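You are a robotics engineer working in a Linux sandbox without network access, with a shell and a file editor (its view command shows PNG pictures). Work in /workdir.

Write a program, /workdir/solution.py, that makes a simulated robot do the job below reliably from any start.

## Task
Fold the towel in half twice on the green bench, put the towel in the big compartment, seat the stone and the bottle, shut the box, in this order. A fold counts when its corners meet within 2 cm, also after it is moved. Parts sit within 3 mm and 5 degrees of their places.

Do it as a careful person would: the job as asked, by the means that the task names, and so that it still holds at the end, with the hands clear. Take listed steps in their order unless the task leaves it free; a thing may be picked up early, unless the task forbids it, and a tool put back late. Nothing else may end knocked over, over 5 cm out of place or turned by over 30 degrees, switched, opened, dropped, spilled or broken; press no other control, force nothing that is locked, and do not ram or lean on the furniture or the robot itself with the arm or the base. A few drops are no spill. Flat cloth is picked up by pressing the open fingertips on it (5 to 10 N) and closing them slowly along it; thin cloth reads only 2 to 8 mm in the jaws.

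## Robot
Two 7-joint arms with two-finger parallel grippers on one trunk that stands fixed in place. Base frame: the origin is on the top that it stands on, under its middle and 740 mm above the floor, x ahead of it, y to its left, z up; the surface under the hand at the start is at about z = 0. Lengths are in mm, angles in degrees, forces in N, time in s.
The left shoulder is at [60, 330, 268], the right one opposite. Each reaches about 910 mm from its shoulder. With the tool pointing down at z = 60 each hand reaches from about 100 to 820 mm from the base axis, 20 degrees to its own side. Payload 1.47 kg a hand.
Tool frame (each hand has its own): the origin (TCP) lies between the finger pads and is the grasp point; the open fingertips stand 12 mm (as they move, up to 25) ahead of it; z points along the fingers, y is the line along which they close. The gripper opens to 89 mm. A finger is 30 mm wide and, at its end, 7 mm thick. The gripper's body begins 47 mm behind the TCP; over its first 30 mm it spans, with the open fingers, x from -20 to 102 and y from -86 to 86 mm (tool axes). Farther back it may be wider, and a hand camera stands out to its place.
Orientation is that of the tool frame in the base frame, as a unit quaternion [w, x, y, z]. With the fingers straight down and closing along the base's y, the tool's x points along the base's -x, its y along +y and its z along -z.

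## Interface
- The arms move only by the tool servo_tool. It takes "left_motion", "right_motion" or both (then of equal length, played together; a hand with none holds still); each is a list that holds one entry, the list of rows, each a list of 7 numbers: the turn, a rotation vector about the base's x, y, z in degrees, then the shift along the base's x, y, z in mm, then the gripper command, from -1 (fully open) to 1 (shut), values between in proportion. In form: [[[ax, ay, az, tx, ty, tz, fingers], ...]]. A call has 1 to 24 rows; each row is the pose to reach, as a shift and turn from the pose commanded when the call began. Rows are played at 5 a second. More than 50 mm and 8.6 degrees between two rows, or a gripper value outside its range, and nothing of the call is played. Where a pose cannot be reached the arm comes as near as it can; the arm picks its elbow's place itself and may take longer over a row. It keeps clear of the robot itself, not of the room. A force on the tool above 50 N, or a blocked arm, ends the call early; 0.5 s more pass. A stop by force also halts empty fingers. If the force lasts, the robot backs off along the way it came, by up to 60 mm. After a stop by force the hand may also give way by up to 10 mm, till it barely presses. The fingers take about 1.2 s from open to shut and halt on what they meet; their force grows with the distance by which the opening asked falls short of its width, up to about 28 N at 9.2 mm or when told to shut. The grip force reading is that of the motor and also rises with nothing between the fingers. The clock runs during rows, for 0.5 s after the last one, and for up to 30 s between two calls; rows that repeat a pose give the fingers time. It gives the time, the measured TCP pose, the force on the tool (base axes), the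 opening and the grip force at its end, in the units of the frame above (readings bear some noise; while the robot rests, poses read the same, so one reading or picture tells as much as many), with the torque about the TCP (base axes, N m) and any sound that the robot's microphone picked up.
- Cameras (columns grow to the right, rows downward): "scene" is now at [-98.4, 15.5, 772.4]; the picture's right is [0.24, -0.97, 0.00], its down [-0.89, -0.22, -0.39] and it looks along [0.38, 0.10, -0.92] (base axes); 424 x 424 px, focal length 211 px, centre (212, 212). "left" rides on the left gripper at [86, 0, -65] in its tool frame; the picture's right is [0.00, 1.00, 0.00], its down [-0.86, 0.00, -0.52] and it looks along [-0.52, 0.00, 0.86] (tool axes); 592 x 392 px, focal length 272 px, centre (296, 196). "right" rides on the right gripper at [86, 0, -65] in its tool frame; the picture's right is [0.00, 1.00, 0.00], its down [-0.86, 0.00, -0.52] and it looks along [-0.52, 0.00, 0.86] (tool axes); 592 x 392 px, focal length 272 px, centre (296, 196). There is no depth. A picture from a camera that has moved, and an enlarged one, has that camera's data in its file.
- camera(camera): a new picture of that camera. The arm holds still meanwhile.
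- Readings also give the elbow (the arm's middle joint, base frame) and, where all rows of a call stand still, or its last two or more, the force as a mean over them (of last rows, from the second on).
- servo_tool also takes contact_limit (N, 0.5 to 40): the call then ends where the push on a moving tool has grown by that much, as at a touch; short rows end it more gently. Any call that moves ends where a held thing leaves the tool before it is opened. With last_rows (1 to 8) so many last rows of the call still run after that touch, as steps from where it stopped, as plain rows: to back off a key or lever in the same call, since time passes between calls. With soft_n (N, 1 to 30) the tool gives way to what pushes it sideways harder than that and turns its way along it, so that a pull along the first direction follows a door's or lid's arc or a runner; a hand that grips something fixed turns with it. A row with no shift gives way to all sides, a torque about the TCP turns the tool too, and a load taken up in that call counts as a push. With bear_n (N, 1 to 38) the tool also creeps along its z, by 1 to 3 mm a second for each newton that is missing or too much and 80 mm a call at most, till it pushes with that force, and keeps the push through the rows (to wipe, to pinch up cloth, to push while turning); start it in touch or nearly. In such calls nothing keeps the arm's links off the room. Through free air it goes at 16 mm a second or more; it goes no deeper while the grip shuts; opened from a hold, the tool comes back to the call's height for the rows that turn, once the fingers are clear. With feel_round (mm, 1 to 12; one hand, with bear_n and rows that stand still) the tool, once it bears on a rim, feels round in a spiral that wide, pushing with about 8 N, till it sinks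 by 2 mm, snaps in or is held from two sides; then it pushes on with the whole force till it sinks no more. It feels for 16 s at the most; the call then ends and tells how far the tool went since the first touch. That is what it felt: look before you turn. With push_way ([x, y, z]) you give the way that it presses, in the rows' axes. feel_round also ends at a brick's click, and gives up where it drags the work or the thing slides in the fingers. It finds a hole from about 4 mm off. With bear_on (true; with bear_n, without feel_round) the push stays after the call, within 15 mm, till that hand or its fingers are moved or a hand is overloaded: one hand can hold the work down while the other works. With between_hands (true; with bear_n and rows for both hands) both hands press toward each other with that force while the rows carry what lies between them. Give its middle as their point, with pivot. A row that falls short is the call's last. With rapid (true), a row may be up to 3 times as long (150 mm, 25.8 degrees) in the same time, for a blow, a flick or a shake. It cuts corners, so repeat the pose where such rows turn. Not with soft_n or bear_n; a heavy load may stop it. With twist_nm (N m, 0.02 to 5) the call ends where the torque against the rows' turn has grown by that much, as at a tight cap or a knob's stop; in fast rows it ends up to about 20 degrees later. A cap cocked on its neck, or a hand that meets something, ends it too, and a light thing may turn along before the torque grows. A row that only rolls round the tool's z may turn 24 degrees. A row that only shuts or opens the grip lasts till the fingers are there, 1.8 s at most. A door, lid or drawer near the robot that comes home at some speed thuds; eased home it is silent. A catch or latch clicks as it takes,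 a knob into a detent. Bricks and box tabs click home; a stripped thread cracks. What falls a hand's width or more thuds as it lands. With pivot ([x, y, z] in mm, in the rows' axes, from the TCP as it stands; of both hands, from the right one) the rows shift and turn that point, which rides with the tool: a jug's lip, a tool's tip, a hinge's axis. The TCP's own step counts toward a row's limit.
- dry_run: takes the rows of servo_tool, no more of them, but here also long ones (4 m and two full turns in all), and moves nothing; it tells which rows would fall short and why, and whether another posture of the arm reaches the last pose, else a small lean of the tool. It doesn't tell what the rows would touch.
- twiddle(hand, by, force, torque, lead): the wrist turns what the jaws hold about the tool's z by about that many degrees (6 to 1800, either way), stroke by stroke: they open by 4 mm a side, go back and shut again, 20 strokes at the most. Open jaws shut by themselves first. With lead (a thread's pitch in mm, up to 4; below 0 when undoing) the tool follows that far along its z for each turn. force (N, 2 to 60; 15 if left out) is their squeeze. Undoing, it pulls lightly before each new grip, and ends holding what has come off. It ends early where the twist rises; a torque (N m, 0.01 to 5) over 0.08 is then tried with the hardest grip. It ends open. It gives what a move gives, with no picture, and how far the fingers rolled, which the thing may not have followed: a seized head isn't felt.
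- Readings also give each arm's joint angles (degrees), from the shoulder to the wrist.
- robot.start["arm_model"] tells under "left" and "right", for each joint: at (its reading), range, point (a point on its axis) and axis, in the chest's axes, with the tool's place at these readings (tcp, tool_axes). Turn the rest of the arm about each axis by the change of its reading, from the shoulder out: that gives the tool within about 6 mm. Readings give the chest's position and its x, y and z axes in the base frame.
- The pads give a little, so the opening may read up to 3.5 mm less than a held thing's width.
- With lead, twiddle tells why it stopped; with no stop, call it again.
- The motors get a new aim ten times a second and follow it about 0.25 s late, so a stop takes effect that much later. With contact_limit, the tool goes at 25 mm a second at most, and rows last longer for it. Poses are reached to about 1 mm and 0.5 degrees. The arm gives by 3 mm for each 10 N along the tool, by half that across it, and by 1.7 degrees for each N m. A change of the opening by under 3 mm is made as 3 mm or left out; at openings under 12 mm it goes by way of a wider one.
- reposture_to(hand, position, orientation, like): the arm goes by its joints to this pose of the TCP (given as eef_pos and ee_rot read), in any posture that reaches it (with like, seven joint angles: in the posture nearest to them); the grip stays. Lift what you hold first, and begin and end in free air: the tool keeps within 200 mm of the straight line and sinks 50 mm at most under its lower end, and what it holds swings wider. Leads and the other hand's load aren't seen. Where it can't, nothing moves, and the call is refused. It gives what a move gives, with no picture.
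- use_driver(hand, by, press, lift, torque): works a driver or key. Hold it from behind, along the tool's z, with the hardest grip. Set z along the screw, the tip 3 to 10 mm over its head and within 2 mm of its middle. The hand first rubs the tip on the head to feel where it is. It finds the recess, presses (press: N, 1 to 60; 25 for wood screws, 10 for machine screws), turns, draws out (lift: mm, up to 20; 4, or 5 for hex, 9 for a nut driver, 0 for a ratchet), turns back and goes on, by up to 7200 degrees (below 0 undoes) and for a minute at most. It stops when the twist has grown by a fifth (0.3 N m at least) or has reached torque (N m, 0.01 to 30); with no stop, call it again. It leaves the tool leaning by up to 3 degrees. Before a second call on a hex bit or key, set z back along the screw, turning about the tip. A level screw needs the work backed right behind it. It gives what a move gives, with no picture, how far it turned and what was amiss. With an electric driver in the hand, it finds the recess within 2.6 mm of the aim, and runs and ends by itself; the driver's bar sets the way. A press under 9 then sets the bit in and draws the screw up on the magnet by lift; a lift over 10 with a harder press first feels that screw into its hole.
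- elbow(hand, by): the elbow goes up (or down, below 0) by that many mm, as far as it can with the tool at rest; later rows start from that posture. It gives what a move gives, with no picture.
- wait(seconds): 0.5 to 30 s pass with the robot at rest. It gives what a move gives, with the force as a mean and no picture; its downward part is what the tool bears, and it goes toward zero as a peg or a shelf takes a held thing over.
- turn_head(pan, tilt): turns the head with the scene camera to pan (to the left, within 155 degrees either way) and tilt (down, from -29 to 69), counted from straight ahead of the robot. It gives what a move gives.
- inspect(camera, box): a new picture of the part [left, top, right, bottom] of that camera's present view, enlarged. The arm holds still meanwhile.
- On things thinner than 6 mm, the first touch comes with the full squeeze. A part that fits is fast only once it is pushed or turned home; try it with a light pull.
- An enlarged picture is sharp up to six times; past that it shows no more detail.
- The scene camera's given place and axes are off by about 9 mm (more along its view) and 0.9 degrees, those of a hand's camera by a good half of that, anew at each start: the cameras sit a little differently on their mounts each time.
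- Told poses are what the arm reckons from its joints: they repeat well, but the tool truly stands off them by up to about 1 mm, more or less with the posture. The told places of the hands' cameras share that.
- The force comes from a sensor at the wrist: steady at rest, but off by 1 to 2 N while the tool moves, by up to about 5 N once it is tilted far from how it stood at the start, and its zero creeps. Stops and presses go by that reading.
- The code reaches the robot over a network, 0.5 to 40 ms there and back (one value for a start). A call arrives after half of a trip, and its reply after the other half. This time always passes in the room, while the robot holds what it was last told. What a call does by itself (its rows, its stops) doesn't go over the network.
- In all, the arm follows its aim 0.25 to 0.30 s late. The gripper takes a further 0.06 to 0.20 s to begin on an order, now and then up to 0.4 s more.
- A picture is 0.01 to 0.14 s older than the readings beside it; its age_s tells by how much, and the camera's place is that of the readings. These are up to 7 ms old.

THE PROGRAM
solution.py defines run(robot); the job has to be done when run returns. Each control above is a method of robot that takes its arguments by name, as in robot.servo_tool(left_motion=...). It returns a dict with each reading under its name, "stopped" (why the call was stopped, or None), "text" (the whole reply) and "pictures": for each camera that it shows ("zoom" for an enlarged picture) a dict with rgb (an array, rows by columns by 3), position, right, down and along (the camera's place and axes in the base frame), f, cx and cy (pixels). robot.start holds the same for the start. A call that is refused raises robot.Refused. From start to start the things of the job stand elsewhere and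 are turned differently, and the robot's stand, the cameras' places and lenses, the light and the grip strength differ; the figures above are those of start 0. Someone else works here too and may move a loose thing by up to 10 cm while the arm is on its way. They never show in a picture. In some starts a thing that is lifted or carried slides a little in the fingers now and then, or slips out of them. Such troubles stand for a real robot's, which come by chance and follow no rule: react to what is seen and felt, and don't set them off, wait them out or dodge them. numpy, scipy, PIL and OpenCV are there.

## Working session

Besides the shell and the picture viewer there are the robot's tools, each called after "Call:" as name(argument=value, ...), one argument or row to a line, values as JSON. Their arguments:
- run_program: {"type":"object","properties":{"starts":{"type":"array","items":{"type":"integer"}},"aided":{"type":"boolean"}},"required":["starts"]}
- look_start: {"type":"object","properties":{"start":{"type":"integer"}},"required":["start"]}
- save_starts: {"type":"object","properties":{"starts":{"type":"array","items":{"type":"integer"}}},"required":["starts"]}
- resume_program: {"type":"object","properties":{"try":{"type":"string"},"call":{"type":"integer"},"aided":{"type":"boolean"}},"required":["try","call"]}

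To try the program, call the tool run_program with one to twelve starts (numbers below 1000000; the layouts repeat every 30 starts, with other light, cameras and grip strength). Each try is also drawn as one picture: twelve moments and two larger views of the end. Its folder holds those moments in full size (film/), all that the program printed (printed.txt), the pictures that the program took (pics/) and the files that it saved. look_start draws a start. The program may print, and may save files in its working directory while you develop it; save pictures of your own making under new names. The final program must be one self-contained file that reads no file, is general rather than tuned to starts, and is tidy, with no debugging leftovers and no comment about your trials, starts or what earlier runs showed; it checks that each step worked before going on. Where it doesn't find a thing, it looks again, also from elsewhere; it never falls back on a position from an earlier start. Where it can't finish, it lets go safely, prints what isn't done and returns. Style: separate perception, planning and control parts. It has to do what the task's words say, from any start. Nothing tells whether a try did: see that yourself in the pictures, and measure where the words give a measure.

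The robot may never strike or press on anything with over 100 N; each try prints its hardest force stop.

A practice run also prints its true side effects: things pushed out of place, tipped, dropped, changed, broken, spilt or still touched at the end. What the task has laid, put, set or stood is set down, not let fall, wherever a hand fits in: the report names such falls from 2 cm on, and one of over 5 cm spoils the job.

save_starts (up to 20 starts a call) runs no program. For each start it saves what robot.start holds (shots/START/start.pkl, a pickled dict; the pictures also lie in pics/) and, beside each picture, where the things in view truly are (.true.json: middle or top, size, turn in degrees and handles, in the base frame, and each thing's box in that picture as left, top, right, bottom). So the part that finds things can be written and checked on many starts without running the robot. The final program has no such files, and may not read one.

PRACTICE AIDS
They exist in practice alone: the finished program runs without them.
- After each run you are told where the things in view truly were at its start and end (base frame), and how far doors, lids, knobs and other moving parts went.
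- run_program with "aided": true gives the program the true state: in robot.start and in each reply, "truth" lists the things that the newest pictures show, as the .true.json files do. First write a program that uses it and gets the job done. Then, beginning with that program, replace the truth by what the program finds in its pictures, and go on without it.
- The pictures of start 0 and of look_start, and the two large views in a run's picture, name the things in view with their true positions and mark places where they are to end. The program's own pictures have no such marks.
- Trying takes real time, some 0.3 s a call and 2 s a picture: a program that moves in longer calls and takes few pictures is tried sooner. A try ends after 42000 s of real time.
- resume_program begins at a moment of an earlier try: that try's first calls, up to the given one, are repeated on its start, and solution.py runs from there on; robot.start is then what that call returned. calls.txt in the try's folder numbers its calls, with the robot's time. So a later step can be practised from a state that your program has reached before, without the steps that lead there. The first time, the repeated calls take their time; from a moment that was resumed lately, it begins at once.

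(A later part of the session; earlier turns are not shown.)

```bash
cd /workdir && cat dev/e42.py dev/e44.py dev/e49.py dev/e50.py dev/tr1.py
```

```text
def knife(frame, tilt, opening, lift=0.):
    t = np.radians(tilt); return np.r_[placed(frame, opening / 2 * np.cos(t)), lift + 1.5 + (7 + opening / 2) * np.sin(t), tilt]
def scene_at(place, p, r=170, tag=''):
    v = place.eyes.last.get('scene') or place.eyes.look('scene'); p = at_height(p, 10.) if len(p) == 2 else np.asarray(p, float); c = v.project(p); h = r / v.pixel_size(p)
    c = np.clip(c, 1.5 * h, 424 - 1.5 * h); snap(place, 'scene', [int(c[0] - 1.5 * h), int(c[1] - h), int(c[0] + 1.5 * h), int(c[1] + h)], tag)
def jplay(place, jaw, states, opening, step=10., settle=1, **kw):
    arms = place.arms; path = []; last = arms.aim[jaw.hand]
    for s in states: g = jaw.pose(s, max(opening, 3.)); path += straight(last, g, step); last = g
    q = follow(jaw.hand, arms.joints(jaw.hand), path); m = min(room_gap(jaw.hand, q, place.room.walls).min(), 3 * joint_slack(q).min()); g = arms_gap({jaw.hand: q, other(jaw.hand): arms.joints(other(jaw.hand))}).min()
    if m < 8 or g < 0: raise Trouble(f'unsafe {m:.0f} {g:.0f}')
    return arms.play({jaw.hand: path + [last] * settle}, {jaw.hand: opening}, lenient=True, **kw)
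def jshut(place, jaw, frame, tilt, opening, lift=0.):
    ws = np.r_[np.linspace(opening, 0, 7)[1:], 0, 0, 0]; place.arms.play({jaw.hand: [jaw.pose(knife(frame, tilt, max(w, 2), lift), max(w, 3)) for w in ws]}, {jaw.hand: ws}, lenient=True)
def run(robot):
    try:
        place, _ = restore(robot, '113_start5/s165.pkl'); arms = place.arms; f = Folder(place, Packer(place))
        T = place.towel = Towel([place.look_at(np.array([340., 20, 0]), 500.)], place.bench)
        e = np.array([463., 0, 180]); e = placed(e, T.edge_ahead(e, 20.)); A, B = Jaw('right', 1, 10.), Jaw('left', -1); bite = np.r_[placed(e, 15.), 0, 0][None]
        course = Course(spreading(0., 1), (A,), e, [bite], [], 0.); f._take_hold(course, plan_approach(course, place.room.without(*SEATS)))
        f._glide([bite + [0, 0, 0, 50, 0]], 10.); scene_at(place, e[:2] + [0, 40], 130); print(_S['calls'])
        TILT, W, D = 50., 34., 22.; c = np.r_[KK()[1, :2], 180]; g = placed(e, 0, -70.)
        arms.grip({'left': W}); place.go('left', upright_posture('left', B.pose(knife(placed(g, -30, -90), TILT, W, 70), W)))
        jplay(place, B, [knife(placed(g, -30), TILT, W)], W, 20.); snap(place, 'left')
        jplay(place, B, [knife(placed(g, D), TILT, W)], W); snap(place, 'left'); scene_at(place, e[:2] + [0, 60], 130); print(_S['calls'])
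        jplay(place, B, [knife(placed(c, D, 55), TILT, W)], W); snap(place, 'left'); tw('..', c)
        jplay(place, B, [knife(placed(c, D, 14), TILT, W)], W); snap(place, 'left'); scene_at(place, e[:2] + [0, 60], 130); tw('..', c)
        jshut(place, B, placed(c, D, 14), TILT, W); snap(place, 'left'); print(arms.width('left'), arms.pose('left').inward(KK()[1]), _S['calls'], e, c)
    except Exception: print(traceback.format_exc()[-400:])
def pin(front, w, t, z=0.):
    r = np.radians(t); return np.r_[placed(front, 7 - (7 + w / 2) * np.cos(r)), z + max(1.1 - (7 + w / 2) * np.sin(r), (7 + w / 2) * np.sin(r)), t][None]
def page(place, f, edge, d, keys, tag=''):
    arms = place.arms; hand = f.hands[0]; w0 = d + 7.; t0 = 1.3
    f._glide([pin(placed(edge, d), w0, t0, 40)], 20.); f._play([f.state] * 2, [w0] * 2); f._glide([pin(placed(edge, d), w0, t0, 9)], 10., settle=1)
    edge = placed(edge, f._see(hand).edge_ahead(edge, 12.)); front = placed(edge, d)
    f._glide([pin(front, w0, t0, -3)], 4., contact_limit=4.); f._play([pin(front, w0, t0, 0)] * 4, bear_n=6.)
    last = (w0, t0)
    for key in keys:
        z = (arms.pose(hand).point - f.stance[0].pose(pin(front, *last)[0], max(last[0], 3)).point)[2]
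        n = int(max(abs(key[0] - last[0]) / 3.2, abs(key[1] - last[1]) / 3., 1)); rows = [*np.linspace(last, key, n + 1)[1:], key, key]; last = key
        f._play([pin(front, w, t, z) for w, t in rows], [w for w, t in rows], bear_n=6.)
        snap(place, hand, [191, 170, 401, 310], f'{tag} {key} w{arms.width(hand):.0f} z{z:.1f} F{arms.force(hand)[2]:.0f}')
    return front
def run(robot):
    try:
        place, _ = restore(robot, '113_start5/s165.pkl'); arms = place.arms; f = Folder(place, Packer(place))
        edge = np.array([463., 100, 180]); f.stance = (Jaw('left', -1),); f.state = pin(placed(edge, 38), 45, 0, 70)
        place.rest('right'); place.go('left', upright_posture('left', f.stance[0].pose(f.state[0]))); print(_S['calls'])
        for d, keys in ((38, [(33, 1.5), (33, -12), (33, -28), (22, -28)]), (28, [(24, 2), (24, -12), (24, -28), (18, -28)])):
            front = page(place, f, edge, d, keys); f._play([pin(front, 50, -28, 3)] * 2, [50] * 2)
    except Exception: print(traceback.format_exc()[-400:])
def SG(hand): return 1 if hand == 'left' else -1
def hand_pose(hand, tip, lean=0., turned=0.):
    a = tool_axes(90 * SG(hand) + turned, lean); return Pose(np.array(tip, float) - 24.5 * a[:, 2], a)
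TOP = np.array([390., 0, 460.])
def safe(place, goals, step=15., openings=None, settle=1, **kw):
    arms = place.arms; n = max(len(straight(arms.aim[h], g, step)) for h, g in goals.items()); paths = {h: straight(arms.aim[h], g, count=n) + [g] * settle for h, g in goals.items()}
    q = {h: follow(h, arms.joints(h), paths[h]) if h in paths else arms.joints(h) for h in HANDS}
    m = min(min(room_gap(h, q[h], place.room.walls).min(), 3 * joint_slack(q[h]).min()) for h in q); g = arms_gap(q).min()
    if m < 8 or g < -12: raise Trouble(f'unsafe {m:.0f} {g:.0f}')
    return arms.play(paths, openings, lenient=True, **kw)
def three(place, holder, tag):
    tr = other(holder); arms = place.arms
    scene_at(place, TOP - [0, 0, 170], 190, tag + f' w{arms.width(tr):.1f} F{arms.force(holder)[2]:.1f}'); FILM[-1] = FILM[-1][:, :]; snap(place, holder, [176, 130, 416, 370]); snap(place, tr, [186, 170, 406, 390])
    print(tag, _S['calls'], ((KK() - TOP) * [1, -SG(holder), -1]).round().astype(int).tolist())
def hang(robot):
    place, _ = restore(robot, '113_start5/s052.pkl'); arms = place.arms; f = Folder(place, Packer(place))
    edge = np.array([201.3, -60, 37.8]); f.stance = (Jaw('left', -1),); f.state = pin(placed(edge, 30), 45, 0, 70)
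    rub = BITES['spread']; fr = placed(edge, 15, -1)[None]; f._hover(fr[0], rub); f._touch(fr, rub); f._rub(fr, rub); f._play([f.state] * 3); print(arms.width('left'))
    f._glide([np.c_[placed(fr, 80), 200, 0]], 30.)
    arms.reposture('left', upright_posture('left', hand_pose('left', TOP, 20))); arms.grip({'right': 50.})
    place.go('right', upright_posture('right', hand_pose('right', TOP + [0, -150, -45], 80.)))
    arms.reply = arms.robot.turn_head(pan=0., tilt=46.); place.eyes.look('scene'); arms.wait(3.); keep(place); three(place, 'left', 'hang')
    return place
def trace_down(place, holder, y0, y1, gap, stops=(90, 160, 230, 275)):
    tr = other(holder); s = SG(holder); at = lambda y, d: {tr: hand_pose(tr, TOP + [0, s * y, -d], 80.)}
    safe(place, at(y0, 38)); place.arms.grip({tr: gap}, 4); three(place, holder, 'in')
    for d in stops:
        if safe(place, at(np.interp(d, (38, 275), (y0, y1)), d), 10., contact_limit=5.): print('touch')
        three(place, holder, str(d))
    place.arms.grip({tr: 0.}); print(place.arms.width(tr), place.arms.pose(tr).inward(KK()))
def run(robot):
    try: trace_down(hang(robot), 'left', 0, 0, 6.)
    except Exception: print(traceback.format_exc()[-400:])
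def clamp(arms, h): arms.grip({h: 20.}, 3); arms.play({h: [arms.aim[h]] * 2}, {h: 0.}, lenient=True); print('clamp', arms.width(h), arms.reply[h + '_gripper_force'])
def run(robot):
    try:
        place, _ = restore(robot, '153_start5/s013.pkl'); arms = place.arms; A, B = 'left', 'right'
        arms.opening[A] = 0.; clamp(arms, B); H = hand_pose(A, TOP, 20)
        def at(y, z, roll=0., w=3.):
            ax = H.axes @ turn(0, roll); return {A: Pose(H.outward([0, y, 24.5 + z]) - tip_length(w) * ax[:, 2], ax)}
        def shot(tag): snap(place, B, [216, 100, 376, 260], f'{tag} w{arms.width(A):.1f}'); print(tag, H.inward(KK()[3]) - [0, 0, 24.5], _S['calls'])
        shot('bite'); arms.grip({A: 60.}, 4); shot('open')
        safe(place, at(0, 5, w=60)); arms.grip({A: 12.}, 8); shot('12'); arms.grip({A: 0.}, 3); shot('regrip')
        arms.grip({A: 60.}, 4); shot('open'); arms.wait(20.); shot('later')
    except Exception: print(traceback.format_exc()[-400:])
from views import *
def patch(v,tool,s=3):
    z,x=np.meshgrid(np.arange(45,-75,-1/s),np.arange(55,-45,-1/s)); P=tool.outward(np.stack([x,0*x,z],-1))
    im=v.sample(v.rgb,v.project(P)); im=(255*(im.clip(0,255)/255)**.6).astype(np.uint8)
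    for zz in (24.5,-47): cv2.line(im,(int((45-zz)*s),0),(int((45-zz)*s),300),(0,255,255),1)
    cv2.line(im,(0,40*s),(20,40*s),(0,255,255),1); return im
if __name__=='__main__':
  ims=[]
  for f,h in [(f'153_start5/v0{n}.pkl','right') for n in (19,24,28,32,36)]+[(f'132_start{s}',None) for s in range(10)]:
    if h is None:
        f=[g for g in sorted(glob.glob(f'/workdir/runs/{f}/v*.pkl'))][-2][14:]
    d=pickle.load(open('/workdir/runs/'+f,'rb')); v=load('/workdir/runs/'+f); h=h or min(HANDS,key=lambda h:d['tool'][h][0][2])
    ims.append(patch(v,Pose(*d['tool'][h][:2])))
  save(ims,5)
```

```bash
cd /workdir && cat src/a_head.py src/b_view.py src/d_towel.py
```

```text
"""Fold the towel twice, pack the cleaning kit and shut its box.

Lengths are in mm and angles in degrees, in the robot's base frame, unless a name says otherwise.
The file has four parts: perception (pictures to poses), planning (poses to motions),
control (motions to robot calls) and the job, which ties them together step by step.
"""
import contextlib
import copy
import itertools
import re
from dataclasses import dataclass, field, replace
from functools import cached_property

import cv2
import numpy as np
from scipy import ndimage
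from scipy.optimize import least_squares
from scipy.spatial.transform import Rotation

HANDS = ("left", "right")
UP = np.array([0.0, 0.0, 1.0])
FULL_OPENING = 89.0


class Trouble(Exception):
    """A step did not work out; the caller may look again and retry."""


# ======================================================================================
# Geometry shared by all parts
# ======================================================================================

def other(hand):
    return HANDS[hand == "left"]


def unit(vector):
    vector = np.asarray(vector, float)
    return vector / np.maximum(np.linalg.norm(vector, axis=-1, keepdims=True), 1e-9)


def norm(vector):
    return np.linalg.norm(vector, axis=-1)


def heading(vector):
    vector = np.asarray(vector, float)
    return np.degrees(np.arctan2(vector[..., 1], vector[..., 0]))


def direction(angle):
    angle = np.radians(angle)
    return np.stack([np.cos(angle), np.sin(angle)], -1)


def left_of(vector):
    vector = np.asarray(vector, float)
    return np.stack([-vector[..., 1], vector[..., 0]], -1)


def wrap(angle, period=360.0):
    return (angle + period / 2) % period - period / 2


def at_height(xy, z):
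    xy = np.asarray(xy, float)[..., :2]
    return np.concatenate([xy, np.broadcast_to(z, xy.shape[:-1])[..., None]], -1)


def placed(frames, along, across=0.0, turned=0.0):
    """The frames that lie ahead of and to the left of the given ones. A frame on the bench is (x, y, facing)."""
    ahead = direction(frames[..., 2])
    return np.concatenate([frames[..., :2] + along * ahead + across * left_of(ahead), frames[..., 2:3] + turned], -1)


def moved(frame, origin, goals):
    """Where a frame gets to if it goes along with one that moves from `origin` to `goals`."""
    return placed(goals, *Rect(origin[:2], origin[2], (0, 0)).inward(frame), frame[2] - origin[2])


def turn(axis, angle):
    """Rotation matrices about the axis 0, 1 or 2, for one angle or an array of angles."""
    angle = np.radians(angle)
    i, j = (axis + 1) % 3, (axis + 2) % 3
    matrix = np.zeros(np.shape(angle) + (3, 3))
    matrix[..., axis, axis] = 1.0
    matrix[..., i, i] = matrix[..., j, j] = np.cos(angle)
    matrix[..., j, i] = np.sin(angle)
    matrix[..., i, j] = -matrix[..., j, i]
    return matrix


def turn_vector(matrix):
    return Rotation.from_matrix(matrix).as_rotvec(degrees=True)


def turn_matrix(vector):
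    return Rotation.from_rotvec(vector, degrees=True).as_matrix()


FINGERS_DOWN = np.diag([-1.0, 1.0, -1.0])


def tool_axes(yaw, pitch=0.0, roll=0.0):
    """Fingers down with the camera on the side opposite to `yaw`; a positive pitch leans the wrist that way too."""
    return turn(2, yaw) @ turn(0, roll) @ turn(1, pitch) @ FINGERS_DOWN


def tip_length(opening):
    """How far the fingertips stand ahead of the tool's origin; the fingers swing on links of 55 mm."""
    return np.sqrt(55.0 ** 2 - (opening / 2 - 9.0) ** 2) - 30.0


@dataclass
class Pose:
    point: np.ndarray
    axes: np.ndarray

    def shifted(self, shift):
        return Pose(self.point + shift, self.axes)

    def at(self, z):
        return Pose(at_height(self.point, z), self.axes)

    def outward(self, local):
        return self.point + np.asarray(local, float) @ self.axes.T

    def inward(self, points):
        return (np.asarray(points, float) - self.point) @ self.axes

    def then(self, local):
        return Pose(self.point + (self.axes @ local.point[..., None])[..., 0], self.axes @ local.axes)

    def __getitem__(self, index):
        return Pose(self.point[index], self.axes[index])

    def inverse(self):
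        return Pose(-self.point @ self.axes, self.axes.T)


@dataclass
class Rect:
    """An upright prism on the bench: a rectangle with its first side along `yaw`, grown all round by `rim`."""
    centre: np.ndarray
    yaw: float
    size: tuple
    height: float = 0.0
    rim: float = 0.0

    def outward(self, local):
        local = np.asarray(local, float)
        along = direction(self.yaw)
        return self.centre + local[..., :1] * along + local[..., 1:2] * left_of(along)

    def inward(self, points):
        along = direction(self.yaw)
        return (np.asarray(points, float)[..., :2] - self.centre) @ np.stack([along, left_of(along)], 1)

    def corners(self):
        return self.outward(np.array([[1, 1], [-1, 1], [-1, -1], [1, -1]]) * (np.array(self.size) / 2 + self.rim))

    def lattice(self, spacing):
        steps = [np.linspace(-side / 2, side / 2, int(side / spacing) + 2) for side in self.size]
        return self.outward(np.stack(np.meshgrid(*steps), -1).reshape(-1, 2))

    def distance(self, points):
        """Signed distance from the outline, negative inside."""
        along, across = np.moveaxis(np.abs(self.inward(points)) - np.array(self.size) / 2, -1, 0)
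        return np.sqrt(along.clip(0) ** 2 + across.clip(0) ** 2) + np.maximum(along, across).clip(max=0) - self.rim


def disc(centre, radius, height=0.0):
    return Rect(np.asarray(centre, float)[:2], 0.0, (0.0, 0.0), height, radius)


def bounding_rect(points, height=0.0):
    centre, size, yaw = cv2.minAreaRect(np.asarray(points, np.float32)[:, :2].copy())
    if size[0] < size[1]:
        size, yaw = size[::-1], yaw + 90
    return Rect(np.array(centre), yaw, size, height)


def cuboid(length, width, low, high):
    return np.array(list(itertools.product((-length / 2, length / 2), (-width / 2, width / 2), (low, high))))


def drum(radius, low, high):
    return np.concatenate([at_height(radius * direction(np.arange(0, 360, 15)), z) for z in (low, high)])


# ======================================================================================
# The things of the job and the fixed parts of the robot
# ======================================================================================

BOTTLE_BODY, BOTTLE_CAP = drum(13.9, 0, 30.5), drum(6.9, 35, 44.3)
HULLS = {"box": cuboid(202, 264, 0, 62), "shut box": cuboid(202, 264, 0, 67), "lid": cuboid(202, 264, 6, 11),
         "stone": cuboid(75, 25, 0, 25), "bottle": np.r_[BOTTLE_BODY, BOTTLE_CAP]}
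KNOB = drum(15, 11, 39)
BOX_WALL, BOX_FLOOR, INSERT_TOP = 7.0, 6.0, 20.0
COMPARTMENT = Rect(np.array([0.0, -31.0]), 0.0, (188.0, 188.0))
SEATS = {"stone": (37.6, 88.15, 8.0), "bottle": (-50.05, 89.9, 8.0), "lid": (0.0, 0.0, 56.0)}
POCKETS = {"stone": cuboid(76.6, 26.4, 12, 12) + SEATS["stone"], "bottle": drum(14.8, 12, 12) + SEATS["bottle"]}
TOWEL_SIDE = 300.0
SHOULDER = {"left": np.array([60.0, 330.0, 268.0]), "right": np.array([60.0, -330.0, 268.0])}
FEET = [disc((x, side * 330), radius, height) for x, radius, height in ((60, 63, 14), (60, 50, 268), (-15, 25, 60))
        for side in (1, -1)] + [disc((0, 0), 46, 100)]


@dataclass
class Thing:
    """A rigid thing; its pose is that of the middle of its underside."""
    name: str
    pose: Pose

    @property
    def upright(self):
        return self.pose.axes[2, 2] > 0.9

    @property
    def yaw(self):
        return float(heading(self.pose.axes[:, 0 if self.upright else 2]))

    @property
    def prism(self):
        points = self.pose.outward(np.r_[HULLS[self.name], KNOB] if self.name == "lid" else HULLS[self.name])
        return bounding_rect(points, points[:, 2].max())

    @property
    def centre(self):
        return self.prism.centre

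    @property
    def floor(self):
        """The height of what it rests on."""
        return self.pose.point[2] - (0.0 if self.upright else 14.0)

    @property
    def skin(self):
        """Points all over its top and its underside."""
        low = self.pose.outward(HULLS[self.name])[:, 2].min()
        return np.concatenate([at_height(self.prism.lattice(45), z) for z in (low, self.prism.height)])


def standing(xy, yaw, z=0.0):
    return Pose(at_height(xy, z), turn(2, yaw))


def lying(xy, yaw, z=0.0):
    """The pose of the bottle on its side, with its middle over `xy` and its cap towards `yaw`."""
    return Pose(at_height(xy - 22.5 * direction(yaw), z + 14.0), turn(2, yaw) @ turn(1, 90))


# ======================================================================================
# Perception: cameras and colours
# ======================================================================================

class View:
    """One picture with its camera. `mount` corrects the told camera pose: a shift and a turn in its own axes."""

    def __init__(self, picture, mount, bench_tint=None):
        self.rgb = np.asarray(picture["rgb"], np.float32)
        self.linear = self.rgb ** 2 / 255
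        self.greenness = self.linear[..., 1] - self.linear[..., 0]
        self.focal = float(picture["f"])
        self.middle = np.array([picture["cx"], picture["cy"]], float) - 0.5
        axes = np.array([picture["right"], picture["down"], picture["along"]], float).T
        self.told = Pose(np.array(picture["position"], float), Rotation.from_matrix(axes).as_matrix())
        self.pose = self.told.then(Pose(mount[:3], turn_matrix(mount[3:])))
        logs = np.log(cv2.GaussianBlur(self.rgb, (0, 0), 0.6) + 4.0)
        colours = np.stack([logs[..., 0] - logs[..., 1], logs[..., 1] - logs[..., 2], logs.mean(-1)], -1)
        self.bench_tint = self._bench_tint(colours, bench_tint)
        self.colours = colours - self.bench_tint

    @staticmethod
    def _bench_tint(colours, earlier):
        green = (colours[..., 0] < -0.15) & (colours[..., 1] > 0.08) & (colours[..., 1] < 0.45) & (colours[..., 2] > 3.5)
        if green.mean() > 0.03:
            return np.median(colours[green], axis=0)
        return np.array([-0.28, 0.27, 4.6], np.float32) if earlier is None else earlier

    def mounted(self, mount):
        view = copy.copy(self)
        view.pose = self.told.then(Pose(mount[:3], turn_matrix(mount[3:])))
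        return view

    def project(self, points):
        local = self.pose.inward(points)
        depth = np.where(local[..., 2:] > 1.0, local[..., 2:], 1e-3)
        return self.middle + self.focal * local[..., :2] / depth

    def rays(self, pixels):
        flat = (np.asarray(pixels, float) - self.middle) / self.focal
        return unit(np.concatenate([flat, np.ones(flat.shape[:-1] + (1,))], -1) @ self.pose.axes.T)

    def on_plane(self, pixels, z):
        rays = self.rays(pixels)
        return self.pose.point + rays * (z - self.pose.point[2]) / np.minimum(rays[..., 2:], -1e-3)

    def holds(self, pixels, border=1.0):
        size = np.array(self.rgb.shape[1::-1]) - 1
        return ((pixels >= border) & (pixels <= size - border)).all(-1)

    def sample(self, image, pixels, outside=0.0):
        pixels = np.clip(pixels, -1e4, 1e4).astype(np.float32)
        sheet = pixels.reshape(-1, pixels.shape[-2], 2)
        values = cv2.remap(np.asarray(image, np.float32), sheet, None, cv2.INTER_LINEAR,
                           borderMode=cv2.BORDER_CONSTANT, borderValue=(outside,) * 3)
        return values.reshape(pixels.shape[:-1] + np.shape(image)[2:])

    def pixel_size(self, point):
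        return self.pose.inward(point)[..., 2] / self.focal

    def material(self, name):
        """Mask of a material, told by its colour against that of the bench top."""
        red, yellow, light = np.moveaxis(self.colours, -1, 0)
        if name == "bench":
            return (red < 0.14) & (np.abs(yellow) < 0.2)
        if name == "towel":
            return (red > 0.42) & (yellow < -0.04 + 0.1 * (red - 0.9).clip(0)) & (light > -1.7)
        if name == "wood":
            return (red > 0.3) & (red < 0.62) & (yellow > -0.02) & (light > -1.0)
        if name == "stone":
            return (red > 0.58) & (yellow > 0.09) & (light > -1.2)
        if name == "dark":
            return (light < -0.75) & (red > 0.1) & (red < 0.7)
        if name == "finger":
            return ndimage.binary_opening((red > 0.1) & (red < 0.45) & (light < -0.3), iterations=3)
        if name == "grey":
            return (red > 0.14) & (red < 0.42) & (yellow < -0.1)
        return (red > 0.14) & (red < 0.44) & (yellow < 0.03) & (light > -0.1)


class Grid:
    """Square cells on a level plane, for looking at the bench from straight above."""

    def __init__(self, centre, half_size, cell):
        self.cell = cell
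        self.origin = np.asarray(centre, float)[:2] - half_size
        counts = np.ceil(2 * np.broadcast_to(half_size, 2) / cell).astype(int) + 1
        self.points = self.place(np.stack(np.meshgrid(np.arange(counts[0]), np.arange(counts[1])), -1))

    def place(self, cells):
        return self.origin + np.asarray(cells, float) * self.cell

    def cells(self, points):
        return (np.asarray(points, float)[..., :2] - self.origin) / self.cell

    def show(self, view, image, z, outside=0.0):
        return view.sample(image, view.project(at_height(self.points, z)), outside)

    def read(self, image, points, outside=0.0):
        cells = self.cells(points)
        return ndimage.map_coordinates(np.asarray(image, float), [cells[..., 1], cells[..., 0]], order=1, cval=outside)


# ======================================================================================
# Perception: the towel
# ======================================================================================

def blurred(image, width):
    return cv2.GaussianBlur(image, (0, 0), float(width))


def grain_of(view, point):
    """The fine pattern that a view shows on things as far away as `point`, with the same contrast all over."""
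    pixel = view.pixel_size(point)
    shade = np.log(view.rgb @ np.float32([1.0, 0.6, 0.0]) + 8)
    grain = blurred(shade, 0.7 / pixel) - blurred(shade, 2.5 / pixel)
    return grain / np.sqrt(blurred(grain ** 2, 2.0 / pixel) + 1e-6)


class Relief:
    """The height of what lies on a part of the bench: that at which the grain of several views agrees."""

    LEVELS = np.arange(-6.0, 56.0)

    def __init__(self, views, grid):
        self.grid = grid
        grains = [grain_of(view, at_height(grid.points.mean((0, 1)), 0.0)) for view in views]
        shown = ([grid.show(view, grain, level) for view, grain in zip(views, grains)] for level in self.LEVELS)
        accord = np.array([np.mean([a * b for a, b in itertools.combinations(sheets, 2)], axis=0) for sheets in shown])
        bare = np.all([grid.show(view, view.material("bench"), 0.0) > 0.99 for view in views], axis=0)
        near, wide = (np.array([blurred(sheet, width / grid.cell) for sheet in accord]) for width in (3.0, 7.0))
        smooth = ndimage.gaussian_filter1d(near + ndimage.maximum_filter1d(wide, 5, axis=0), 0.8, axis=0)
        peak = smooth[1:-1].argmax(0) + 1
        below, best, above = (np.take_along_axis(smooth, peak[None] + step, 0)[0] for step in (-1, 0, 1))
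        heights = self.LEVELS[peak] + np.clip((above - below) / np.maximum(4 * best - 2 * below - 2 * above, 1e-6), -1, 1)
        self.heights = ndimage.median_filter(heights, 5) - self._ground(accord, ndimage.binary_erosion(bare, iterations=6))

    def _ground(self, accord, bare):
        """The plane on which the bare bench seems to lie."""
        offsets = self.grid.points - self.grid.points.mean((0, 1))
        terms, sectors = at_height(offsets / 300, 1.0), heading(offsets) // 30
        patches = [patch for patch in (bare & (sectors == sector) for sector in range(-6, 6)) if patch.sum() > 300]
        profiles = [accord[:13, patch].mean(1) for patch in patches]
        levels = [np.average(self.LEVELS[:13], weights=(profile - 0.6 * profile.max()).clip(1e-9)) for profile in profiles]
        rows = np.reshape([terms[patch].mean(0) for patch in patches], (-1, 3))
        return terms @ least_squares(lambda plane: np.r_[rows @ plane - levels, 0.2 * plane], np.zeros(3), loss="soft_l1", f_scale=0.4).x

    def at(self, points):
        return self.grid.read(self.heights, points)


def crossing(first, second):
    """Where the straight lines through two runs of points meet."""
    (a, u), (b, v) = ((points.mean(0), np.linalg.svd(points - points.mean(0))[2][0]) for points in (first, second))
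    return a + u * np.linalg.lstsq(np.stack([u, -v], 1), b - a, rcond=None)[0][0]


@dataclass
class Corner:
    """A corner of the towel's outline; `merit` is near 1 if it is shaped like one of the cloth's own, lying flat."""
    index: int
    point: np.ndarray
    inward: float
    merit: float


class Towel:
    """The towel as some views show it from above. Its outline runs anticlockwise with a point every millimetre."""

    def __init__(self, views, bench):
        self.views = views
        grid = Grid(bench.centre, np.ptp(bench.corners(), axis=0) / 2, 1.25)
        bare, cover = (np.any([grid.show(view, view.material(name), 1.5) > 0.5 for view in views], axis=0) for name in ("bench", "towel"))
        cover = ndimage.binary_opening(cover & ~bare & (bench.distance(grid.points) < -8), iterations=2)
        contours = cv2.findContours(ndimage.binary_dilation(cover).astype(np.uint8), cv2.RETR_EXTERNAL, cv2.CHAIN_APPROX_NONE)[0]
        self.area = max(map(cv2.contourArea, contours), default=0.0) * grid.cell ** 2
        if self.area < 3000:
            raise Trouble("the towel is not in view")
        points = ndimage.gaussian_filter1d(grid.place(max(contours, key=cv2.contourArea)[::-1, 0]), 1.5, axis=0, mode="wrap")
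        lengths = np.r_[0, np.cumsum(norm(np.diff(points, axis=0)))]
        self.outline = np.stack([np.interp(np.arange(0, lengths[-1]), lengths, values) for values in points.T], -1)
        self.prism = bounding_rect(self.outline, 50.0)
        self.free = grid.read(bare, self.outline - 4 * direction(self.inward(np.arange(len(self.outline)), 4))) > 0.5

    @cached_property
    def relief(self):
        low, high = self.outline.min(0), self.outline.max(0)
        return Relief(self.views[:3], Grid((low + high) / 2, (high - low) / 2 + 40, 1.1))

    def at(self, index):
        return self.outline[np.asarray(index, int) % len(self.outline)]

    def inward(self, index, reach=15):
        return heading(left_of(self.at(index + reach) - self.at(index - reach)))

    def depth_inside(self, point):
        return cv2.pointPolygonTest(self.outline.astype(np.float32), tuple(map(float, point[:2])), True)

    def thinness(self, frame):
        """Near 1 if the cloth round a frame is a single layer on the bench."""
        patch = Rect(frame[:2], frame[2], (22.0, 26.0)).lattice(4)
        return 1 / (1 + (max(np.percentile(self.relief.at(patch), 60) - 2.5, 0.0) / 3.5) ** 2)

    def bend(self, index, reach):
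        return wrap(self.inward(index + reach // 2 + 2, reach // 2) - self.inward(index - reach // 2 - 2, reach // 2))

    def straight_run(self, index, way):
        """How far the outline runs straight from a corner on, forwards (way 1) or backwards (-1)."""
        for length in range(20, 320, 5):
            points = self.at(index + way * np.arange(5, length))
            if np.abs((points - points[0]) @ left_of(unit(points[-1] - points[0]))).max() > 1.5 + length / 50:
                break
        return length - 5

    def smooth_run(self, index, way):
        """How far the outline runs from a corner on before it has a kink, as where an edge dives under a fold."""
        lengths = np.arange(25, 320)
        return int(lengths[(np.abs(self.bend(index + way * lengths, 10)) > 33) | (lengths == 319)][0])

    @cached_property
    def corners(self):
        bends = self.bend(np.arange(len(self.outline)), 16)
        corners = []
        for index in np.flatnonzero((bends > 45) & (bends == ndimage.maximum_filter1d(bends, 31, mode="wrap"))):
            runs = [self.straight_run(index, way) for way in (-1, 1)]
            legs = [self.at(index + way * np.arange(5, min(run, 45))) for way, run in zip((-1, 1), runs)]
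            point, ways = crossing(*legs), [unit(leg[-1] - leg[0]) for leg in legs]
            angle = np.degrees(np.arccos(ways[0] @ ways[1]))
            faults = [(angle - 90) / (14 if angle > 90 else 40), max(norm(point - self.at(index)) - 3, 0) / 6,
                      *(max(1 - run / 50, 0) for run in runs), 3 * (1 - self.free.take(index + np.arange(-30, 31), mode="wrap").mean())]
            corners.append(Corner(index, point, heading(sum(ways)), 1 / (1 + np.square(faults).sum())))
        return sorted(corners, key=lambda corner: -corner.merit)

    def corner_near(self, point, inward, reach):
        """The corner that lies near a point and opens about that way, or None."""
        return next((corner for corner in self.corners if corner.merit > 0.1
                     and norm(corner.point - point) < reach and abs(wrap(corner.inward - inward)) < 30), None)

    def seen_from(self, frame):
        return Rect(frame[:2], frame[2], (0, 0)).inward(self.outline)

    def edge_ahead(self, frame, lane):
        """How far ahead of a frame the cloth begins, within `lane` to either side; negative if the frame lies on it."""
        ahead, aside = self.seen_from(frame).T
        facing = np.abs(wrap(self.inward(np.arange(len(ahead)), 6) - frame[2])) < 50
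        chosen = self.free & facing & (np.abs(aside) < lane)
        if chosen.sum() < 8:
            raise Trouble("an edge of the towel is not where it should be")
        return np.median(ahead[chosen])

    def square_corner(self, guess):
        """The frame at which two edges would meet; like the `guess`, it faces into the cloth between them."""
        ahead = [self.edge_ahead(placed(placed(guess, 0.0, 0.0, 45 * side), 0.0, -40.0 * side), 25.0) for side in (1, -1)]
        return placed(guess, (ahead[0] + ahead[1]) / np.sqrt(2), (ahead[0] - ahead[1]) / np.sqrt(2))

    def is_seen_by(self, view):
        """Whether a later view still shows the outline where it was."""
        shift = 8 * direction(self.inward(np.arange(len(self.outline))))
        inner, outer = (view.project(at_height(self.outline + side * shift, 1.5)) for side in (1, -1))
        towel, bench = view.material("towel"), view.material("bench")
        right, wrong = view.sample(towel, inner) * view.sample(bench, outer), view.sample(bench, inner)
        return right @ self.free + 10 > 0.7 * wrong @ self.free
```

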